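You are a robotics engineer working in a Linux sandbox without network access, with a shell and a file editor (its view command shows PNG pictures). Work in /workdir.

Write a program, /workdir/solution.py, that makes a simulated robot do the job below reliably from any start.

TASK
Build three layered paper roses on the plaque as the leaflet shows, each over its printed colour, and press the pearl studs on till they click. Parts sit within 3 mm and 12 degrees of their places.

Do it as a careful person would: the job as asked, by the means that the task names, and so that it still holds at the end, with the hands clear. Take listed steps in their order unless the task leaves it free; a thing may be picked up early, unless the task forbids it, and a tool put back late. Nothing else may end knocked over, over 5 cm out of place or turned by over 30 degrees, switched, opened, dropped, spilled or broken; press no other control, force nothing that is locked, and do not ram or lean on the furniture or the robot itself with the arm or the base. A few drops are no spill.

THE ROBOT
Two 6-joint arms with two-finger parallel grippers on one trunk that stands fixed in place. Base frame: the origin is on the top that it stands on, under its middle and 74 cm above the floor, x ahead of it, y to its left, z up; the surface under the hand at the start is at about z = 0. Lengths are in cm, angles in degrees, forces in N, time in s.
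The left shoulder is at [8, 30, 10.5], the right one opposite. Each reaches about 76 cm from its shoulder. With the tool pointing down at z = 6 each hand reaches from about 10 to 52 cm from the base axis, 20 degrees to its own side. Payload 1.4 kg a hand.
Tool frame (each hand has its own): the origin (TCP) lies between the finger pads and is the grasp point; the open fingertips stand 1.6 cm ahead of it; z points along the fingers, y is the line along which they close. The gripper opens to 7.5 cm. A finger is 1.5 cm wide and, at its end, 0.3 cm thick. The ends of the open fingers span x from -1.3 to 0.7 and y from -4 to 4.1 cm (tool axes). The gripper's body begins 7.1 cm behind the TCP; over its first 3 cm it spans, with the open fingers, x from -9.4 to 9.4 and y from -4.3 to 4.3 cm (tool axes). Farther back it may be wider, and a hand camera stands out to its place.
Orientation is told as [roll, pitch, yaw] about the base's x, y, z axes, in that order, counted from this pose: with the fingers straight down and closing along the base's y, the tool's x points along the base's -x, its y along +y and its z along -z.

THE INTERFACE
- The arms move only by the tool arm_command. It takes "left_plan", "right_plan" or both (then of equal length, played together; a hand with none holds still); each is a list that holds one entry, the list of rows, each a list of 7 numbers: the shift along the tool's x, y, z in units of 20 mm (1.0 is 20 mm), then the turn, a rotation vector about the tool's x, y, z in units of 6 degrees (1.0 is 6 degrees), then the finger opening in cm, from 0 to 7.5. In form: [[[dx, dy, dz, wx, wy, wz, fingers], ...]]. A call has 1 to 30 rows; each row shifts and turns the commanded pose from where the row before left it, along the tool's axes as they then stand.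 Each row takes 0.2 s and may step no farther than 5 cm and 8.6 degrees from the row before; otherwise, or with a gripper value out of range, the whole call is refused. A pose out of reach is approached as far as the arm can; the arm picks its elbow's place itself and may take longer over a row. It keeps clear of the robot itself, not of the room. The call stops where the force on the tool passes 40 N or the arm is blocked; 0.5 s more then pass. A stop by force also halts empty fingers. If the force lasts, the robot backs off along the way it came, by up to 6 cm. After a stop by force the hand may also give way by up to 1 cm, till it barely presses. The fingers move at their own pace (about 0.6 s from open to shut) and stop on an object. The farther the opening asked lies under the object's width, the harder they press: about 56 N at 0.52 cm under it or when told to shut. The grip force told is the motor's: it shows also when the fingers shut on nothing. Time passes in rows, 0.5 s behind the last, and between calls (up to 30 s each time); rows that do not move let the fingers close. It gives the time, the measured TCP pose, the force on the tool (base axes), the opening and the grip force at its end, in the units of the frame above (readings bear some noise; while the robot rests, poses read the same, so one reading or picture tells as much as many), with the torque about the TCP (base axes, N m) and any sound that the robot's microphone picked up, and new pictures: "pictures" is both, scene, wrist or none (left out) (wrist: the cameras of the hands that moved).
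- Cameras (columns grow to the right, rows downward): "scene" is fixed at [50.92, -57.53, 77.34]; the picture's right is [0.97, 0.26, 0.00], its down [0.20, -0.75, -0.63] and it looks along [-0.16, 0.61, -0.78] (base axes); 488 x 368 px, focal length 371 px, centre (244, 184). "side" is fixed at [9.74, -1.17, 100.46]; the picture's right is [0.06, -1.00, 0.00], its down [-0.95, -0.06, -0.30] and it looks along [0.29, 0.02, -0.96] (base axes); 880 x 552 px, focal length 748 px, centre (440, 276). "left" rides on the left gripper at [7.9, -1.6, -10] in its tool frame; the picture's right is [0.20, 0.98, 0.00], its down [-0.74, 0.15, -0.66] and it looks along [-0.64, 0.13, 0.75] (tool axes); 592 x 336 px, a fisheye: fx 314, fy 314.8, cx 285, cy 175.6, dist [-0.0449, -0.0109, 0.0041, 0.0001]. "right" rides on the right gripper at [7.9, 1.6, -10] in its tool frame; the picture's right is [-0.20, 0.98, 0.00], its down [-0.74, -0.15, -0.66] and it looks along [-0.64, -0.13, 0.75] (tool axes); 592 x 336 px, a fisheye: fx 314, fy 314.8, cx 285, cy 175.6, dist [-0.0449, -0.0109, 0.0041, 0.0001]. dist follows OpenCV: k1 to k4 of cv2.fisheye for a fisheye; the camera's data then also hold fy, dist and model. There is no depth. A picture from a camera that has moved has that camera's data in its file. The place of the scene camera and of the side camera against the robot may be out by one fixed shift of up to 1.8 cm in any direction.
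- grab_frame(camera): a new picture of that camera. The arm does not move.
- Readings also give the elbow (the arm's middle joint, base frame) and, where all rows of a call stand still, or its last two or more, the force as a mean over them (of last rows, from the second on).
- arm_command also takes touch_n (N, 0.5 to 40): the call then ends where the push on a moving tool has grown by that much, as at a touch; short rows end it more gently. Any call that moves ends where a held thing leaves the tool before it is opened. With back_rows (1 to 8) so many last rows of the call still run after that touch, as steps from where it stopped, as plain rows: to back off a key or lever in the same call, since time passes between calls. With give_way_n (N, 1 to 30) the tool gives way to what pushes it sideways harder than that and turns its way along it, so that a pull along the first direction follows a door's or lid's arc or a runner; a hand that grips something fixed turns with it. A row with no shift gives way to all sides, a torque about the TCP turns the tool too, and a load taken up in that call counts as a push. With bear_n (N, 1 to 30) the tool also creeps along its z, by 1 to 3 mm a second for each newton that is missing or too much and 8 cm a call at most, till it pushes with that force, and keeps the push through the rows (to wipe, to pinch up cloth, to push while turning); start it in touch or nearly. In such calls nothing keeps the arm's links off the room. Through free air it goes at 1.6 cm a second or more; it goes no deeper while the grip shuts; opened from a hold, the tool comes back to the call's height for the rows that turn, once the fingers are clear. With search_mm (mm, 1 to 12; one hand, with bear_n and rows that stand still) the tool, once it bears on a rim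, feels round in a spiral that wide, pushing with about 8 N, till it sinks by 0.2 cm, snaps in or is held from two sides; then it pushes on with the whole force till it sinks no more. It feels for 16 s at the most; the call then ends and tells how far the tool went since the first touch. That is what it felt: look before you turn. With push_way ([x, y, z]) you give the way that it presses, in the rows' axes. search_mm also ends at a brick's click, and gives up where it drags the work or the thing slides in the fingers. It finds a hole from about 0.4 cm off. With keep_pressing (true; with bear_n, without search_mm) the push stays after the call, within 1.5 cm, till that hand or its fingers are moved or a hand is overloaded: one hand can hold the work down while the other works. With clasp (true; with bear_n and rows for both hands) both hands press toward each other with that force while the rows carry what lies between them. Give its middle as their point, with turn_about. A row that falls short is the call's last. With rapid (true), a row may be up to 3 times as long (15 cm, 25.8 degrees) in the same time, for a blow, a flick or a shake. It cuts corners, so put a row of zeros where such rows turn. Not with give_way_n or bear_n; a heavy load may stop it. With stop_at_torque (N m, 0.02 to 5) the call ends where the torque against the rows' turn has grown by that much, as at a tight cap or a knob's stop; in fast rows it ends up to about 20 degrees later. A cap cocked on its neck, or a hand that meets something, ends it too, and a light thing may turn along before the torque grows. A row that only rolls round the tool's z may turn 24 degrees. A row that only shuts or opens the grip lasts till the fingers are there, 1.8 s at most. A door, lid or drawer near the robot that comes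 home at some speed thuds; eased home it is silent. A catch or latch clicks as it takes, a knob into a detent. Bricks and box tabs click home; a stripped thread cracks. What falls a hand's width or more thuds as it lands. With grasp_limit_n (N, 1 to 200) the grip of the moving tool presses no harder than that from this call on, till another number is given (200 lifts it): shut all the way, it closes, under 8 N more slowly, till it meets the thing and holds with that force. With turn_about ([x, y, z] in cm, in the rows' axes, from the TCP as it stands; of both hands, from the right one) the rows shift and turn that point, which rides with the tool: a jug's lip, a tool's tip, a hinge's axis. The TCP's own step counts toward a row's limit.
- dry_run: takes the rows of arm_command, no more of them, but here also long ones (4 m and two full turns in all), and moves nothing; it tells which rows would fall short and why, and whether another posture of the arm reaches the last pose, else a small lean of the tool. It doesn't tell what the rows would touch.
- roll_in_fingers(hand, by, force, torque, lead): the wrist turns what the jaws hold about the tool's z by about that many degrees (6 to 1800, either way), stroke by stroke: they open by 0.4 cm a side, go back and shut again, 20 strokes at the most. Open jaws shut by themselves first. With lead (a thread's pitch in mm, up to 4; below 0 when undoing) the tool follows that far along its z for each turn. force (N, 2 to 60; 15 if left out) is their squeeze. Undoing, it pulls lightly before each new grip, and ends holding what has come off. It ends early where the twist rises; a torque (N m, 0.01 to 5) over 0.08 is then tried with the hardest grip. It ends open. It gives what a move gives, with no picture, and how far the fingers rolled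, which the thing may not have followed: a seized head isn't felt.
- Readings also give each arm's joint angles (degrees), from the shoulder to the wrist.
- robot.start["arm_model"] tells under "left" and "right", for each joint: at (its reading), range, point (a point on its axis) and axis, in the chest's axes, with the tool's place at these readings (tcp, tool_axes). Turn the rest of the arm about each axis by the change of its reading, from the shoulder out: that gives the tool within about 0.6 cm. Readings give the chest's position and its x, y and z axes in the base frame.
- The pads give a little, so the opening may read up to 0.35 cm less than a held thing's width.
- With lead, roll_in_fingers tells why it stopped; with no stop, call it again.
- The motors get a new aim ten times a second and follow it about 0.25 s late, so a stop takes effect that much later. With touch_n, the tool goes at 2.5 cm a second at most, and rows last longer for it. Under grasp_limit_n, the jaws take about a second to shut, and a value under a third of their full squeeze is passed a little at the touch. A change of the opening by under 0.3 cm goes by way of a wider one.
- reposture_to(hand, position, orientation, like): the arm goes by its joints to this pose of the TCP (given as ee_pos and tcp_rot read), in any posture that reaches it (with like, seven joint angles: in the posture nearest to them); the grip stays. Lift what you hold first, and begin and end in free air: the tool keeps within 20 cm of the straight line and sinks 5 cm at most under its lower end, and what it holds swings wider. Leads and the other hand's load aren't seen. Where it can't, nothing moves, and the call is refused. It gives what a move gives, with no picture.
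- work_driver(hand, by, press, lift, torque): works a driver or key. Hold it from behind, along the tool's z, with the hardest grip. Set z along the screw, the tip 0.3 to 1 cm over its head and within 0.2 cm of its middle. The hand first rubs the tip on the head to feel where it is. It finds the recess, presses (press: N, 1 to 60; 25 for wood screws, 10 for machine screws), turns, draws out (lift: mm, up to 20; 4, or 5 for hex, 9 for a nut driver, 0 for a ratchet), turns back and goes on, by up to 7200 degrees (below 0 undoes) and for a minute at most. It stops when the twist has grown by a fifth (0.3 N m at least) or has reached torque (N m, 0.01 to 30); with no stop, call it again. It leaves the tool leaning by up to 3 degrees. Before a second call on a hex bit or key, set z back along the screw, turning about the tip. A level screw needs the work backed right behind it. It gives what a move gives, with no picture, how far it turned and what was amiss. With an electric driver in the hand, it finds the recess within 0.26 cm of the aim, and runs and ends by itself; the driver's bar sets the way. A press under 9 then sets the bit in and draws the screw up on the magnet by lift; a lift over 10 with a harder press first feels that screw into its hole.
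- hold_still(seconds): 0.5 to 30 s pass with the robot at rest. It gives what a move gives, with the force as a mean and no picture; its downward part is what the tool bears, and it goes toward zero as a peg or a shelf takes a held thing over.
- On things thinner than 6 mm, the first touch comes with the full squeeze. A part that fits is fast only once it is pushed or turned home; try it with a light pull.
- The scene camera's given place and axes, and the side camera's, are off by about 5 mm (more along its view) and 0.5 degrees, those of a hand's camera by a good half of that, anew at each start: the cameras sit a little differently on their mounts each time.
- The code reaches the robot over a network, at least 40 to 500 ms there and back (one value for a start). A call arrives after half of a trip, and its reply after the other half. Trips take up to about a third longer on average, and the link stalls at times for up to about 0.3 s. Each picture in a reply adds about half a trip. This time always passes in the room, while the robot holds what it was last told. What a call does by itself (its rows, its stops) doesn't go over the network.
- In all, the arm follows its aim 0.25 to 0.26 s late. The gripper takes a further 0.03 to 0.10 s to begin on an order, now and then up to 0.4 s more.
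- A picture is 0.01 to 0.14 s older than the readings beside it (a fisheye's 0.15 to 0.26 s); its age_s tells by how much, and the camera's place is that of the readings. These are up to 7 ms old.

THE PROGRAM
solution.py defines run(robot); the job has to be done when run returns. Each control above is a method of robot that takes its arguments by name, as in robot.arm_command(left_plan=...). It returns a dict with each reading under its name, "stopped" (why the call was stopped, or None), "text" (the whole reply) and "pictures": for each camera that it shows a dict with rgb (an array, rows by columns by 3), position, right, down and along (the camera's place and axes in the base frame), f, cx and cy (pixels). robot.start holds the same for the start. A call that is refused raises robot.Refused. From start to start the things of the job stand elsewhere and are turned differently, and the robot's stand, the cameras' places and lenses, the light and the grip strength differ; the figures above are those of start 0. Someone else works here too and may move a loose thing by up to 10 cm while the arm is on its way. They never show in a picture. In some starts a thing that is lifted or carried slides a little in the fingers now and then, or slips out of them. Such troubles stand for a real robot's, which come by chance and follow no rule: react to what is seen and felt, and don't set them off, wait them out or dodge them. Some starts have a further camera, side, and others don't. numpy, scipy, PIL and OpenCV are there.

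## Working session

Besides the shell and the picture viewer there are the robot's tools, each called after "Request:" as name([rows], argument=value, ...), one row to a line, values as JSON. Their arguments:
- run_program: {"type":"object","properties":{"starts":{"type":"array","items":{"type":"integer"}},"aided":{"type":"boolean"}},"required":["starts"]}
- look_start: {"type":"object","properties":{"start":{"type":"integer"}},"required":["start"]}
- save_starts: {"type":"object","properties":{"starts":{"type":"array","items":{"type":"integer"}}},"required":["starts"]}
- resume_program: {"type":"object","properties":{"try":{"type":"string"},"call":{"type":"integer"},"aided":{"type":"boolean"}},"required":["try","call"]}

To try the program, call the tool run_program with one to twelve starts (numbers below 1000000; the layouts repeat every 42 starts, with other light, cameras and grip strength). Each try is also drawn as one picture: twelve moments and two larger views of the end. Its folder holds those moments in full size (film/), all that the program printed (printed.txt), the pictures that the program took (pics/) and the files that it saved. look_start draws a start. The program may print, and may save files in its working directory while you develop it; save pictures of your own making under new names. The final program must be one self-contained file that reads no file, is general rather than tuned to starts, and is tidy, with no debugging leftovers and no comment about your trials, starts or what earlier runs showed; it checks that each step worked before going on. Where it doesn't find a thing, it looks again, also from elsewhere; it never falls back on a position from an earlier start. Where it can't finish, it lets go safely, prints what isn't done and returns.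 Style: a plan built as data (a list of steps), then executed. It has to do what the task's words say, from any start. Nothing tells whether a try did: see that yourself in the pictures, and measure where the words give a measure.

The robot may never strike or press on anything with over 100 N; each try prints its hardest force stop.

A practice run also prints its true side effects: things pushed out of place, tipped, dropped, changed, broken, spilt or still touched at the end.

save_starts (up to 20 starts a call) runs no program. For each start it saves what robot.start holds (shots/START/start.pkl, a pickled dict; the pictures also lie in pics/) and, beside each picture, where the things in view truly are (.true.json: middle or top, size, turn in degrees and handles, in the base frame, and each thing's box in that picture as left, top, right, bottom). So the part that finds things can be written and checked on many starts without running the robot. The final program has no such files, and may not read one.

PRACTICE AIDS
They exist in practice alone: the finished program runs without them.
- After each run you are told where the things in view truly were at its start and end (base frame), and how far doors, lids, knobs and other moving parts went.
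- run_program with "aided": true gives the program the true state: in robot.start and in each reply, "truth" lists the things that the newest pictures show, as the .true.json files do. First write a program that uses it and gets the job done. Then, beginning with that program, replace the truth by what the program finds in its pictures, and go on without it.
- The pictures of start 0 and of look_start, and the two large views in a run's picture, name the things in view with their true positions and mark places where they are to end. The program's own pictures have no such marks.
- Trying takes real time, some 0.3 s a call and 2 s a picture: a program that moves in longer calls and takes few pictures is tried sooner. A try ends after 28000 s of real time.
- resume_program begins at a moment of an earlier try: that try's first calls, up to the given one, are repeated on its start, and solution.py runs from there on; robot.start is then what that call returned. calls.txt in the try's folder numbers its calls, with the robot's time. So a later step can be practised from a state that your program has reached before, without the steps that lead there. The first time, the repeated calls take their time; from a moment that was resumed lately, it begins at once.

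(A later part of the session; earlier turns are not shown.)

Request:
run_program(starts=[70,71,73,76,79,80,81,95,106,107,108,110], aided=false)

```text
start 70: the program ran to its end; ended at 1440 s after 1047 calls; force stops 0; side effects: none; picture: runs/035_start70/film.png
truly, at the start (base frame, cm): rose plaque middle [35.9, -13.1, 2.0], turned -94.0 degrees; paper leaf pair middle [27.3, 10.3, 0.8], turned -23.0 degrees; large pink petal layer middle [9.6, -8.6, 0.8], turned 23.0 degrees; medium pink petal layer middle [36.8, -55.3, 0.8], turned 110.0 degrees; small pink petal layer middle [10.7, -41.0, 0.6], turned -166.0 degrees; paper leaf pair middle [37.2, 12.4, 0.8], turned -138.0 degrees; large yellow petal layer middle [40.8, 22.4, 0.9], turned -165.0 degrees; medium yellow petal layer middle [20.5, -19.5, 0.8], turned 116.0 degrees; small yellow petal layer middle [24.4, -29.0, 0.7], turned -38.0 degrees; paper leaf pair middle [21.4, -10.1, 0.4], turned -68.0 degrees; large purple petal layer middle [45.9, 8.5, 1.2], turned -100.0 degrees; medium purple petal layer middle [35.1, -46.0, 1.2], turned 80.0 degrees; small purple petal layer middle [61.4, -41.0, 0.6], turned -9.0 degrees; pearl stud middle [50.7, -8.8, 0.7], turned 92.0 degrees; pearl stud middle [36.5, -28.8, 0.7], turned -29.0 degrees; brass wedge middle [40.8, 32.8, 1.5], turned -94.0 degrees
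truly, at the end (base frame, cm): rose plaque middle [35.9, -13.1, 2.0], turned -94.0 degrees; paper leaf pair middle [34.9, -20.8, 2.0], turned -149.0 degrees; large pink petal layer middle [36.0, -5.3, 2.9], turned -58.0 degrees; medium pink petal layer middle [36.0, -5.2, 3.3], turned -166.0 degrees; small pink petal layer middle [36.1, -5.2, 3.6], turned -58.0 degrees; paper leaf pair middle [36.0, -5.2, 2.0], turned 140.0 degrees; large yellow petal layer middle [37.7, -13.2, 2.9], turned 158.0 degrees; medium yellow petal layer middle [37.7, -13.2, 3.3], turned 49.0 degrees; small yellow petal layer middle [37.7, -13.2, 3.6], turned -130.0 degrees; paper leaf pair middle [37.6, -13.2, 2.0], turned -83.0 degrees; large purple petal layer middle [34.9, -20.9, 2.9], turned -129.0 degrees; medium purple petal layer middle [34.9, -20.9, 3.3], turned -180.0 degrees; small purple petal layer middle [34.9, -20.8, 3.6], turned -12.0 degrees; pearl stud middle [37.7, -13.2, 4.2], turned -12.0 degrees; letter b block middle [28.8, 41.2, 1.6], turned -90.0 degrees; type chase middle [35.8, 59.0, 1.0], turned -90.0 degrees
purple large: it isn't under the hand; trying again
cpu 117 pics 238

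start 71: the program ran to its end; ended at 1615 s after 979 calls; force stops 0; side effects: none; picture: runs/035_start71/film.png
truly, at the start (base frame, cm): rose plaque middle [34.4, 0.0, 2.0], turned -92.0 degrees; paper leaf pair middle [18.4, 5.5, 0.4], turned -14.0 degrees; large pink petal layer middle [48.6, 8.9, 0.8], turned -35.0 degrees; medium pink petal layer middle [32.2, -43.0, 0.8], turned -19.0 degrees; small pink petal layer middle [30.8, -20.6, 1.0], turned 52.0 degrees; paper leaf pair middle [48.3, 21.0, 0.8], turned -4.0 degrees; large yellow petal layer middle [57.3, 27.8, 0.8], turned 91.0 degrees; medium yellow petal layer middle [19.4, -11.4, 0.8], turned -146.0 degrees; small yellow petal layer middle [44.9, -1.3, 0.6], turned 4.0 degrees; paper leaf pair middle [47.6, -6.5, 0.4], turned 169.0 degrees; large purple petal layer middle [19.8, 26.3, 0.8], turned -78.0 degrees; medium purple petal layer middle [21.0, -31.8, 0.9], turned -128.0 degrees; small purple petal layer middle [49.2, -12.4, 0.6], turned -52.0 degrees; pearl stud middle [19.9, 0.3, 0.7], turned -32.0 degrees; pearl stud middle [57.2, -25.6, 0.7], turned 128.0 degrees; pearl stud middle [46.3, -31.5, 1.1], turned -51.0 degrees
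truly, at the end (base frame, cm): rose plaque middle [34.4, 0.0, 2.0], turned -92.0 degrees; paper leaf pair middle [34.1, 7.8, 2.0], turned -37.0 degrees; large pink petal layer middle [34.2, 7.8, 2.9], turned -127.0 degrees; medium pink petal layer middle [34.1, 7.8, 3.3], turned -92.0 degrees; small pink petal layer middle [34.2, 7.9, 3.6], turned 161.0 degrees; paper leaf pair middle [36.1, 0.0, 2.0], turned -82.0 degrees; large yellow petal layer middle [36.1, 0.0, 2.9], turned -128.0 degrees; medium yellow petal layer middle [36.2, 0.0, 3.3], turned -92.0 degrees; small yellow petal layer middle [36.1, 0.0, 3.6], turned -129.0 degrees; paper leaf pair middle [33.7, -7.8, 2.0], turned -146.0 degrees; large purple petal layer middle [33.7, -7.8, 2.9], turned 161.0 degrees; medium purple petal layer middle [33.7, -7.7, 3.3], turned -92.0 degrees; small purple petal layer middle [33.7, -7.8, 3.6], turned -128.0 degrees; pearl stud middle [34.2, 7.8, 4.2], turned 6.0 degrees; pearl stud middle [36.2, 0.0, 4.2], turned -51.0 degrees; square post middle [22.8, -69.0, 0.6], turned -90.0 degrees
cpu 96 pics 224

start 73: the program ran to its end; ended at 1333 s after 962 calls; force stops 0; side effects: none; picture: runs/035_start73/film.png
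truly, at the start (base frame, cm): rose plaque middle [33.4, 5.9, 2.0], turned -94.0 degrees; paper leaf pair middle [17.6, 3.3, 0.4], turned 1.0 degrees; large pink petal layer middle [9.7, 15.9, 0.8], turned -4.0 degrees; medium pink petal layer middle [47.6, -19.0, 1.2], turned 9.0 degrees; small pink petal layer middle [27.7, -21.0, 1.0], turned -25.0 degrees; paper leaf pair middle [35.4, 24.8, 0.8], turned -112.0 degrees; large yellow petal layer middle [54.8, 34.3, 1.0], turned 87.0 degrees; medium yellow petal layer middle [40.2, -12.5, 1.2], turned -46.0 degrees; small yellow petal layer middle [47.5, 10.4, 0.6], turned 39.0 degrees; paper leaf pair middle [47.2, 26.3, 0.8], turned 0.0 degrees; large purple petal layer middle [37.4, 36.0, 1.2], turned -68.0 degrees; medium purple petal layer middle [7.6, -7.1, 0.8], turned 42.0 degrees; small purple petal layer middle [15.6, -6.1, 0.6], turned 72.0 degrees; pearl stud middle [46.9, -5.0, 0.7], turned 141.0 degrees; pearl stud middle [56.8, -29.5, 0.7], turned 62.0 degrees; pearl stud middle [43.4, 1.2, 0.7], turned -24.0 degrees
truly, at the end (base frame, cm): rose plaque middle [33.4, 5.9, 2.0], turned -94.0 degrees; paper leaf pair middle [32.5, -1.9, 2.0], turned 31.0 degrees; large pink petal layer middle [33.5, 13.8, 2.9], turned 14.0 degrees; medium pink petal layer middle [33.5, 13.7, 3.3], turned -93.0 degrees; small pink petal layer middle [33.5, 13.8, 3.6], turned 158.0 degrees; paper leaf pair middle [35.2, 5.8, 2.0], turned 96.0 degrees; large yellow petal layer middle [35.2, 5.8, 2.9], turned 15.0 degrees; medium yellow petal layer middle [35.2, 5.8, 3.3], turned -165.0 degrees; small yellow petal layer middle [35.2, 5.8, 3.6], turned 87.0 degrees; paper leaf pair middle [33.5, 13.7, 2.0], turned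 -39.0 degrees; large purple petal layer middle [32.5, -1.8, 2.9], turned -129.0 degrees; medium purple petal layer middle [32.5, -1.8, 3.3], turned -94.0 degrees; small purple petal layer middle [32.5, -1.8, 3.6], turned 159.0 degrees; pearl stud middle [32.5, -1.8, 4.2], turned 64.0 degrees; pearl stud middle [35.2, 5.8, 4.2], turned -99.0 degrees; pearl stud middle [33.5, 13.7, 4.2], turned 43.0 degrees
cpu 93 pics 220

start 76: the program ran to its end; ended at 1264 s after 918 calls; force stops 0; side effects: none; picture: runs/035_start76/film.png
truly, at the start (base frame, cm): rose plaque middle [27.9, -19.2, 2.0], turned -170.0 degrees; paper leaf pair middle [13.2, -3.2, 0.4], turned -140.0 degrees; large pink petal layer middle [48.8, -20.6, 0.8], turned 36.0 degrees; medium pink petal layer middle [16.7, -49.4, 0.9], turned -111.0 degrees; small pink petal layer middle [45.5, -36.9, 0.6], turned 112.0 degrees; paper leaf pair middle [37.6, 4.7, 0.8], turned -178.0 degrees; large yellow petal layer middle [47.1, 6.5, 1.2], turned -25.0 degrees; medium yellow petal layer middle [31.5, -50.2, 1.2], turned 55.0 degrees; small yellow petal layer middle [40.9, -31.4, 0.6], turned -82.0 degrees; paper leaf pair middle [38.1, -4.5, 0.8], turned 28.0 degrees; large purple petal layer middle [47.8, -3.2, 1.2], turned -160.0 degrees; medium purple petal layer middle [35.5, -65.2, 0.9], turned 4.0 degrees; small purple petal layer middle [25.8, -65.5, 0.6], turned -134.0 degrees; pearl stud middle [38.4, -59.9, 1.1], turned 28.0 degrees; pearl stud middle [53.8, -54.5, 0.7], turned 137.0 degrees; pearl stud middle [30.9, -31.4, 0.7], turned 88.0 degrees
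truly, at the end (base frame, cm): rose plaque middle [27.9, -19.2, 2.0], turned -170.0 degrees; paper leaf pair middle [35.5, -17.5, 2.0], turned -116.0 degrees; large pink petal layer middle [35.5, -17.5, 2.9], turned 10.0 degrees; medium pink petal layer middle [35.5, -17.5, 3.3], turned -98.0 degrees; small pink petal layer middle [35.5, -17.4, 3.6], turned 154.0 degrees; paper leaf pair middle [20.2, -20.1, 2.0], turned 135.0 degrees; large yellow petal layer middle [28.2, -21.0, 2.9], turned 10.0 degrees; medium yellow petal layer middle [28.2, -21.0, 3.3], turned -170.0 degrees; small yellow petal layer middle [28.2, -21.0, 3.6], turned 10.0 degrees; paper leaf pair middle [28.2, -21.0, 2.0], turned 20.0 degrees; large purple petal layer middle [20.1, -20.1, 2.9], turned 81.0 degrees; medium purple petal layer middle [20.1, -20.1, 3.3], turned -171.0 degrees; small purple petal layer middle [20.2, -20.1, 3.6], turned 83.0 degrees; pearl stud middle [35.5, -17.5, 4.2], turned 76.0 degrees; pearl stud middle [28.2, -21.0, 4.2], turned 148.0 degrees; grey petal tray middle [33.0, -53.6, 0.6], turned -99.0 degrees
purple small: it isn't under the hand; trying again
cpu 85 pics 222

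start 79: the program ran to its end; ended at 2083 s after 1300 calls; force stops 0; side effects: none; picture: runs/035_start79/film.png
truly, at the start (base frame, cm): rose plaque middle [35.8, -4.5, 2.0], turned -90.0 degrees; paper leaf pair middle [5.8, 11.9, 0.4], turned -131.0 degrees; large pink petal layer middle [17.8, 32.6, 0.8], turned 43.0 degrees; medium pink petal layer middle [47.6, -12.3, 0.8], turned 52.0 degrees; small pink petal layer middle [48.7, -35.7, 1.0], turned 154.0 degrees; paper leaf pair middle [36.9, 21.6, 0.8], turned 130.0 degrees; large yellow petal layer middle [28.4, 20.8, 1.2], turned 87.0 degrees; medium yellow petal layer middle [26.4, -24.0, 1.2], turned 128.0 degrees; small yellow petal layer middle [49.3, -42.6, 0.6], turned 149.0 degrees; paper leaf pair middle [17.4, 5.8, 0.4], turned -133.0 degrees; large purple petal layer middle [21.1, -6.3, 0.8], turned 162.0 degrees; medium purple petal layer middle [23.1, -43.3, 0.8], turned -26.0 degrees; small purple petal layer middle [42.5, -35.9, 1.0], turned -22.0 degrees; pearl stud middle [50.2, -1.0, 0.7], turned -118.0 degrees; pearl stud middle [24.4, 0.8, 0.7], turned 152.0 degrees; pearl stud middle [35.8, -44.3, 0.7], turned 74.0 degrees
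truly, at the end (base frame, cm): rose plaque middle [35.8, -4.5, 2.0], turned -90.0 degrees; paper leaf pair middle [5.8, 11.9, 0.4], turned -131.0 degrees; large pink petal layer middle [35.4, 3.3, 2.9], turned -126.0 degrees; medium pink petal layer middle [35.4, 3.3, 3.3], turned 126.0 degrees; small pink petal layer middle [35.4, 3.3, 3.6], turned -54.0 degrees; paper leaf pair middle [35.4, 3.3, 2.0], turned 145.0 degrees; large yellow petal layer middle [37.6, -4.5, 2.9], turned -54.0 degrees; medium yellow petal layer middle [37.6, -4.5, 3.3], turned -162.0 degrees; small yellow petal layer middle [37.6, -4.5, 3.6], turned -126.0 degrees; paper leaf pair middle [37.6, -4.5, 2.0], turned -80.0 degrees; large purple petal layer middle [21.1, -6.3, 0.8], turned 162.0 degrees; medium purple petal layer middle [23.1, -43.3, 0.8], turned -26.0 degrees; small purple petal layer middle [42.5, -35.9, 1.0], turned -22.0 degrees; pearl stud middle [35.4, 3.3, 4.2], turned -20.0 degrees; pearl stud middle [24.4, 0.8, 0.7], turned 152.0 degrees; pearl stud middle [37.6, -4.5, 4.2], turned 132.0 degrees
purple leaf: the right arm stopped in row 7 (right hand): the arm was blocked (arm near the robot's body); the commanded pose is now the measured one; trying again
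purple leaf: no hand gets to it; trying again
purple leaf: no hand gets to it; trying again
purple leaf: no hand gets to it; trying again
Not done: mount leaf purple: it takes too long
Not done: secure leaf purple: it isn't on its pin
Not done: mount large purple: the part below it is missing
Not done: secure large purple: it isn't on its pin
Not done: mount medium purple: the part below it is missing
Not done: secure medium purple: it isn't on its pin
Not done: mount small purple: the part below it is missing
Not done: secure small purple: it isn't on its pin
Not done: mount stud purple: the part below it is missing
Not done: secure stud purple: it isn't on its pin
cpu 178 pics 202

start 80: the program ran to its end; ended at 1163 s after 953 calls; force stops 0; side effects: none; picture: runs/035_start80/film.png
truly, at the start (base frame, cm): rose plaque middle [34.4, -4.6, 2.0], turned -87.0 degrees; paper leaf pair middle [16.8, 1.3, 0.4], turned 0.0 degrees; large pink petal layer middle [62.3, 24.9, 0.8], turned -25.0 degrees; medium pink petal layer middle [46.7, -31.1, 1.2], turned 39.0 degrees; small pink petal layer middle [27.2, -44.1, 0.6], turned -120.0 degrees; paper leaf pair middle [28.4, 27.4, 0.8], turned -142.0 degrees; large yellow petal layer middle [49.5, 16.8, 1.2], turned -27.0 degrees; medium yellow petal layer middle [55.7, -33.7, 0.8], turned -101.0 degrees; small yellow petal layer middle [36.3, -35.6, 1.0], turned -11.0 degrees; paper leaf pair middle [49.0, 0.1, 0.4], turned 136.0 degrees; large purple petal layer middle [7.7, 10.2, 0.8], turned 57.0 degrees; medium purple petal layer middle [17.9, -22.2, 0.8], turned 115.0 degrees; small purple petal layer middle [49.5, -9.1, 0.6], turned -164.0 degrees; pearl stud middle [16.8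, -2.7, 0.7], turned -75.0 degrees; pearl stud middle [44.9, -12.3, 0.7], turned -102.0 degrees; pearl stud middle [37.7, -44.5, 0.7], turned -99.0 degrees
truly, at the end (base frame, cm): rose plaque middle [34.6, -4.6, 2.0], turned -87.0 degrees; paper leaf pair middle [34.5, -12.4, 2.0], turned 38.0 degrees; large pink petal layer middle [33.8, 3.2, 2.9], turned -123.0 degrees; medium pink petal layer middle [33.8, 3.1, 3.3], turned -159.0 degrees; small pink petal layer middle [33.8, 3.1, 3.6], turned -123.0 degrees; paper leaf pair middle [33.8, 3.2, 2.0], turned 147.0 degrees; large yellow petal layer middle [36.4, -4.5, 2.9], turned -113.0 degrees; medium yellow petal layer middle [36.4, -4.5, 3.3], turned -150.0 degrees; small yellow petal layer middle [36.4, -4.5, 3.6], turned -51.0 degrees; paper leaf pair middle [36.4, -4.6, 2.0], turned 105.0 degrees; large purple petal layer middle [34.6, -12.4, 2.9], turned 92.0 degrees; medium purple petal layer middle [34.6, -12.4, 3.3], turned 128.0 degrees; small purple petal layer middle [34.6, -12.4, 3.6], turned -46.0 degrees; pearl stud middle [33.8, 3.2, 4.2], turned -45.0 degrees; pearl stud middle [34.6, -12.4, 4.2], turned -160.0 degrees; pearl stud middle [36.4, -4.5, 4.2], turned -46.0 degrees
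purple stud: it isn't under the hand; trying again
cpu 89 pics 226

start 81: the program ran to its end; ended at 1535 s after 931 calls; force stops 0; side effects: none; picture: runs/035_start81/film.png
truly, at the start (base frame, cm): rose plaque middle [36.0, 8.7, 2.0], turned -91.0 degrees; paper leaf pair middle [20.3, 20.6, 0.4], turned -74.0 degrees; large pink petal layer middle [24.4, 39.5, 1.2], turned -96.0 degrees; medium pink petal layer middle [34.5, -32.6, 0.8], turned -163.0 degrees; small pink petal layer middle [21.5, -18.2, 0.7], turned 72.0 degrees; paper leaf pair middle [39.2, 39.9, 0.8], turned -76.0 degrees; large yellow petal layer middle [56.4, 42.1, 0.8], turned -88.0 degrees; medium yellow petal layer middle [16.5, -10.5, 0.8], turned -85.0 degrees; small yellow petal layer middle [32.1, -10.9, 1.0], turned -134.0 degrees; paper leaf pair middle [48.2, 5.2, 0.4], turned 176.0 degrees; large purple petal layer middle [14.0, 41.4, 1.0], turned 140.0 degrees; medium purple petal layer middle [10.8, 8.0, 0.8], turned 38.0 degrees; small purple petal layer middle [48.2, 15.8, 0.6], turned 89.0 degrees; pearl stud middle [38.9, -19.4, 1.1], turned 133.0 degrees; pearl stud middle [26.3, 1.8, 0.7], turned 35.0 degrees; pearl stud middle [51.2, -18.3, 1.1], turned 115.0 degrees
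truly, at the end (base frame, cm): rose plaque middle [36.0, 8.7, 2.0], turned -91.0 degrees; paper leaf pair middle [35.5, 0.9, 2.0], turned 35.0 degrees; large pink petal layer middle [35.7, 16.5, 2.9], turned -126.0 degrees; medium pink petal layer middle [35.7, 16.4, 3.3], turned -18.0 degrees; small pink petal layer middle [35.7, 16.5, 3.6], turned -126.0 degrees; paper leaf pair middle [35.7, 16.4, 2.0], turned -36.0 degrees; large yellow petal layer middle [37.8, 8.6, 2.9], turned 17.0 degrees; medium yellow petal layer middle [37.8, 8.7, 3.3], turned -18.0 degrees; small yellow petal layer middle [37.8, 8.7, 3.6], turned 162.0 degrees; paper leaf pair middle [37.8, 8.7, 2.0], turned 99.0 degrees; large purple petal layer middle [35.5, 0.8, 2.9], turned 18.0 degrees; medium purple petal layer middle [35.5, 0.8, 3.3], turned 125.0 degrees; small purple petal layer middle [35.5, 0.9, 3.6], turned 89.0 degrees; pearl stud middle [37.8, 8.6, 4.2], turned -67.0 degrees; pearl stud middle [35.7, 16.5, 4.2], turned 83.0 degrees; pearl stud middle [35.5, 0.9, 4.2], turned 164.0 degrees
cpu 96 pics 220

start 95: the program ran to its end; ended at 1442 s after 1110 calls; force stops 0; side effects: none; picture: runs/035_start95/film.png
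truly, at the start (base frame, cm): rose plaque middle [33.2, -2.4, 2.0], turned -179.0 degrees; paper leaf pair middle [32.4, 20.8, 0.8], turned -11.0 degrees; large pink petal layer middle [29.8, 27.5, 1.2], turned 83.0 degrees; medium pink petal layer middle [23.4, -24.6, 1.2], turned -85.0 degrees; small pink petal layer middle [31.2, -16.1, 0.6], turned -93.0 degrees; paper leaf pair middle [27.1, 7.3, 0.4], turned -4.0 degrees; large yellow petal layer middle [15.5, 17.4, 0.8], turned 33.0 degrees; medium yellow petal layer middle [18.7, -13.5, 0.8], turned 156.0 degrees; small yellow petal layer middle [38.5, -17.8, 0.6], turned -140.0 degrees; paper leaf pair middle [39.9, 13.6, 0.8], turned 8.0 degrees; large purple petal layer middle [43.1, 32.6, 0.9], turned 1.0 degrees; medium purple petal layer middle [44.0, -38.2, 1.2], turned -40.0 degrees; small purple petal layer middle [45.7, -17.8, 0.6], turned 51.0 degrees; pearl stud middle [33.8, -40.6, 1.1], turned -94.0 degrees; pearl stud middle [49.5, 2.3, 0.7], turned 111.0 degrees; pearl stud middle [29.9, -27.4, 1.1], turned 135.0 degrees
truly, at the end (base frame, cm): rose plaque middle [33.2, -2.4, 2.0], turned -179.0 degrees; paper leaf pair middle [41.0, -1.8, 2.0], turned 56.0 degrees; large pink petal layer middle [41.0, -1.8, 2.9], turned -143.0 degrees; medium pink petal layer middle [41.0, -1.8, 3.3], turned 38.0 degrees; small pink petal layer middle [41.1, -1.8, 3.6], turned 2.0 degrees; paper leaf pair middle [33.3, -4.2, 2.0], turned 12.0 degrees; large yellow petal layer middle [33.3, -4.2, 2.9], turned -70.0 degrees; medium yellow petal layer middle [33.3, -4.2, 3.3], turned 36.0 degrees; small yellow petal layer middle [33.3, -4.2, 3.6], turned -143.0 degrees; paper leaf pair middle [25.4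, -2.1, 2.0], turned -53.0 degrees; large purple petal layer middle [25.4, -2.1, 2.9], turned -143.0 degrees; medium purple petal layer middle [25.4, -2.1, 3.3], turned -179.0 degrees; small purple petal layer middle [25.4, -2.1, 3.6], turned 73.0 degrees; pearl stud middle [25.4, -2.1, 4.2], turned 68.0 degrees; pearl stud middle [33.3, -4.2, 4.2], turned 36.0 degrees; pearl stud middle [41.0, -1.8, 4.2], turned -114.0 degrees
yellow leaf: the hand can't bring it to the pin as it holds it; trying again
pink large: it slipped out of the fingers; trying again
purple medium: it slipped out of the fingers; trying again
cpu 152 pics 249

start 106: the program ran to its end; ended at 1488 s after 890 calls; force stops 0; side effects: none; picture: runs/035_start106/film.png
truly, at the start (base frame, cm): rose plaque middle [35.8, -4.5, 2.0], turned -90.0 degrees; paper leaf pair middle [39.6, 20.2, 0.8], turned -164.0 degrees; large pink petal layer middle [12.6, 10.5, 0.8], turned 117.0 degrees; medium pink petal layer middle [37.3, -25.9, 1.2], turned 30.0 degrees; small pink petal layer middle [50.6, -17.3, 0.6], turned -153.0 degrees; paper leaf pair middle [47.4, -9.6, 0.4], turned 153.0 degrees; large yellow petal layer middle [40.0, 28.1, 1.3], turned -18.0 degrees; medium yellow petal layer middle [24.9, -16.2, 0.8], turned 14.0 degrees; small yellow petal layer middle [15.9, -9.8, 0.6], turned 175.0 degrees; paper leaf pair middle [17.8, -2.3, 0.4], turned 15.0 degrees; large purple petal layer middle [26.4, 28.2, 1.3], turned -5.0 degrees; medium purple petal layer middle [30.1, -31.9, 1.2], turned -85.0 degrees; small purple petal layer middle [47.5, -43.3, 0.6], turned -170.0 degrees; pearl stud middle [18.2, -40.8, 0.7], turned 141.0 degrees; pearl stud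 middle [51.6, -32.8, 1.1], turned 115.0 degrees; pearl stud middle [12.7, -20.9, 0.7], turned 87.0 degrees
truly, at the end (base frame, cm): rose plaque middle [35.8, -4.5, 2.0], turned -90.0 degrees; paper leaf pair middle [35.4, 3.3, 2.0], turned 145.0 degrees; large pink petal layer middle [35.4, 3.3, 2.9], turned 162.0 degrees; medium pink petal layer middle [35.4, 3.3, 3.3], turned -18.0 degrees; small pink petal layer middle [35.4, 3.3, 3.6], turned 90.0 degrees; paper leaf pair middle [35.4, -12.3, 2.0], turned -145.0 degrees; large yellow petal layer middle [37.6, -4.5, 2.9], turned 89.0 degrees; medium yellow petal layer middle [37.6, -4.5, 3.3], turned -24.0 degrees; small yellow petal layer middle [37.6, -4.5, 3.6], turned 159.0 degrees; paper leaf pair middle [37.6, -4.6, 2.0], turned 100.0 degrees; large purple petal layer middle [35.3, -12.3, 2.9], turned -124.0 degrees; medium purple petal layer middle [35.4, -12.3, 3.3], turned -7.0 degrees; small purple petal layer middle [35.4, -12.3, 3.6], turned -107.0 degrees; pearl stud middle [35.4, -12.3, 4.2], turned -167.0 degrees; pearl stud middle [35.4, 3.3, 4.2], turned -143.0 degrees; letter b block middle [28.8, 51.2, 1.6], turned -90.0 degrees
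cpu 83 pics 210

start 107: the program ran to its end; ended at 1106 s after 874 calls; force stops 0; side effects: none; picture: runs/035_start107/film.png
truly, at the start (base frame, cm): rose plaque middle [31.2, 6.4, 2.0], turned -91.0 degrees; paper leaf pair middle [42.8, 8.6, 0.4], turned -132.0 degrees; large pink petal layer middle [12.9, 13.3, 0.8], turned 119.0 degrees; medium pink petal layer middle [10.5, -1.8, 0.8], turned -23.0 degrees; small pink petal layer middle [43.7, -27.7, 1.1], turned -109.0 degrees; paper leaf pair middle [41.3, 43.3, 0.4], turned 33.0 degrees; large yellow petal layer middle [44.7, 24.3, 1.2], turned 79.0 degrees; medium yellow petal layer middle [16.0, -11.4, 0.9], turned 34.0 degrees; small yellow petal layer middle [53.1, -19.7, 0.6], turned -118.0 degrees; paper leaf pair middle [30.6, 26.7, 0.8], turned 156.0 degrees; large purple petal layer middle [39.4, 32.2, 1.2], turned -101.0 degrees; medium purple petal layer middle [36.2, -35.1, 0.8], turned 86.0 degrees; small purple petal layer middle [18.8, 0.7, 0.6], turned -136.0 degrees; pearl stud middle [35.8, -15.0, 1.1], turned -147.0 degrees; pearl stud middle [21.4, 15.0, 0.7], turned -80.0 degrees; pearl stud middle [51.6, -26.4, 0.7], turned 2.0 degrees
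truly, at the end (base frame, cm): rose plaque middle [31.2, 6.4, 2.0], turned -91.0 degrees; paper leaf pair middle [30.7, -1.4, 2.0], turned 35.0 degrees; large pink petal layer middle [30.9, 14.2, 2.9], turned 162.0 degrees; medium pink petal layer middle [30.9, 14.2, 3.3], turned 54.0 degrees; small pink petal layer middle [30.9, 14.2, 3.6], turned 162.0 degrees; paper leaf pair middle [30.9, 14.3, 2.0], turned -36.0 degrees; large yellow petal layer middle [33.0, 6.4, 2.9], turned 90.0 degrees; medium yellow petal layer middle [33.0, 6.4, 3.3], turned 54.0 degrees; small yellow petal layer middle [33.0, 6.4, 3.6], turned 90.0 degrees; paper leaf pair middle [33.0, 6.4, 2.0], turned 99.0 degrees; large purple petal layer middle [30.7, -1.4, 2.9], turned -126.0 degrees; medium purple petal layer middle [30.7, -1.4, 3.3], turned 125.0 degrees; small purple petal layer middle [30.7, -1.4, 3.6], turned 161.0 degrees; pearl stud middle [33.0, 6.4, 4.2], turned 162.0 degrees; pearl stud middle [30.9, 14.2, 4.2], turned -41.0 degrees; pearl stud middle [30.7, -1.4, 4.2], turned 92.0 degrees
cpu 87 pics 206

start 108: the program ran to its end; ended at 1889 s after 1294 calls; force stops 0; side effects: none; picture: runs/035_start108/film.png
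truly, at the start (base frame, cm): rose plaque middle [30.8, -11.0, 2.0], turned 179.0 degrees; paper leaf pair middle [21.5, 6.0, 0.4], turned -95.0 degrees; large pink petal layer middle [32.6, 4.5, 0.8], turned 143.0 degrees; medium pink petal layer middle [49.1, -11.3, 0.8], turned -18.0 degrees; small pink petal layer middle [16.1, -41.1, 0.6], turned -145.0 degrees; paper leaf pair middle [49.2, 9.6, 0.4], turned -19.0 degrees; large yellow petal layer middle [62.1, 24.8, 0.8], turned -52.0 degrees; medium yellow petal layer middle [37.6, -45.8, 0.8], turned 2.0 degrees; small yellow petal layer middle [57.5, -30.0, 0.6], turned 27.0 degrees; paper leaf pair middle [28.5, 20.2, 0.8], turned -150.0 degrees; large purple petal layer middle [11.9, 6.3, 0.8], turned 149.0 degrees; medium purple petal layer middle [31.2, -35.9, 1.2], turned 70.0 degrees; small purple petal layer middle [32.9, -25.8, 1.0], turned -2.0 degrees; pearl stud middle [48.9, -36.3, 1.1], turned 55.0 degrees; pearl stud middle [50.4, -16.9, 0.7], turned 133.0 degrees; pearl stud middle [47.3, -5.8, 0.7], turned -97.0 degrees
truly, at the end (base frame, cm): rose plaque middle [30.8, -11.0, 2.0], turned 178.0 degrees; paper leaf pair middle [38.6, -10.8, 2.0], turned -126.0 degrees; large pink petal layer middle [38.6, -10.8, 2.9], turned 142.0 degrees; medium pink petal layer middle [38.7, -10.8, 3.3], turned -111.0 degrees; small pink petal layer middle [38.6, -10.8, 3.6], turned -147.0 degrees; paper leaf pair middle [23.0, -10.4, 2.0], turned -57.0 degrees; large yellow petal layer middle [30.8, -12.8, 2.9], turned 71.0 degrees; medium yellow petal layer middle [30.7, -12.8, 3.3], turned 107.0 degrees; small yellow petal layer middle [44.9, -11.2, 0.6], turned 120.0 degrees; paper leaf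 pair middle [30.8, -12.8, 2.0], turned 9.0 degrees; large purple petal layer middle [23.0, -10.4, 2.9], turned 70.0 degrees; medium purple petal layer middle [23.0, -10.4, 3.3], turned -178.0 degrees; small purple petal layer middle [23.0, -10.4, 3.6], turned 59.0 degrees; pearl stud middle [38.6, -10.8, 4.2], turned 83.0 degrees; pearl stud middle [23.0, -10.4, 4.4], turned 90.0 degrees; pearl stud middle [47.3, -5.8, 0.7], turned -97.0 degrees
yellow small: it slipped out of the fingers; trying again
yellow small: no hand gets to it; trying again
yellow small: the fingers don't get down to it; trying again
Not done: mount small yellow: it takes too long
Not done: secure small yellow: it isn't on its pin
Not done: mount stud yellow: the part below it is missing
Not done: secure stud yellow: it isn't on its pin
cpu 450 pics 303

start 110: the program ran to its end; ended at 1567 s after 1036 calls; force stops 0; side effects: none; picture: runs/035_start110/film.png
truly, at the start (base frame, cm): rose plaque middle [36.7, -6.0, 2.0], turned -90.0 degrees; paper leaf pair middle [18.4, 21.9, 0.4], turned 68.0 degrees; large pink petal layer middle [38.3, 22.6, 1.2], turned 12.0 degrees; medium pink petal layer middle [49.7, -10.1, 0.8], turned 113.0 degrees; small pink petal layer middle [47.5, 2.0, 0.6], turned -119.0 degrees; paper leaf pair middle [43.3, 15.3, 0.8], turned -21.0 degrees; large yellow petal layer middle [54.8, 21.6, 1.0], turned -70.0 degrees; medium yellow petal layer middle [25.0, -37.0, 1.2], turned 82.0 degrees; small yellow petal layer middle [15.7, -27.4, 0.6], turned 155.0 degrees; paper leaf pair middle [25.7, 32.7, 0.4], turned -29.0 degrees; large purple petal layer middle [17.4, 3.8, 0.8], turned -106.0 degrees; medium purple petal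 layer middle [46.5, -33.4, 1.2], turned -133.0 degrees; small purple petal layer middle [19.9, -17.6, 0.6], turned -87.0 degrees; pearl stud middle [23.9, 1.7, 0.7], turned 174.0 degrees; pearl stud middle [33.4, -24.6, 1.1], turned -8.0 degrees; pearl stud middle [25.0, -2.6, 0.7], turned -32.0 degrees
truly, at the end (base frame, cm): rose plaque middle [36.7, -6.0, 2.0], turned -90.0 degrees; paper leaf pair middle [38.5, -6.0, 2.0], turned -80.0 degrees; large pink petal layer middle [36.3, 1.8, 2.9], turned -54.0 degrees; medium pink petal layer middle [36.2, 1.8, 3.3], turned -18.0 degrees; small pink petal layer middle [36.3, 1.8, 3.6], turned 89.0 degrees; paper leaf pair middle [36.3, 1.8, 2.0], turned -35.0 degrees; large yellow petal layer middle [38.5, -6.0, 2.9], turned 163.0 degrees; medium yellow petal layer middle [38.5, -6.0, 3.3], turned 126.0 degrees; small yellow petal layer middle [38.5, -6.0, 3.6], turned -126.0 degrees; paper leaf pair middle [36.3, -13.8, 2.0], turned -148.0 degrees; large purple petal layer middle [36.3, -13.8, 2.9], turned -126.0 degrees; medium purple petal layer middle [36.3, -13.8, 3.3], turned -89.0 degrees; small purple petal layer middle [36.3, -13.8, 3.6], turned -53.0 degrees; pearl stud middle [36.3, 1.8, 4.2], turned -145.0 degrees; pearl stud middle [38.5, -6.0, 4.2], turned 13.0 degrees; pearl stud middle [36.3, -13.8, 4.2], turned -62.0 degrees
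cpu 115 pics 234
```

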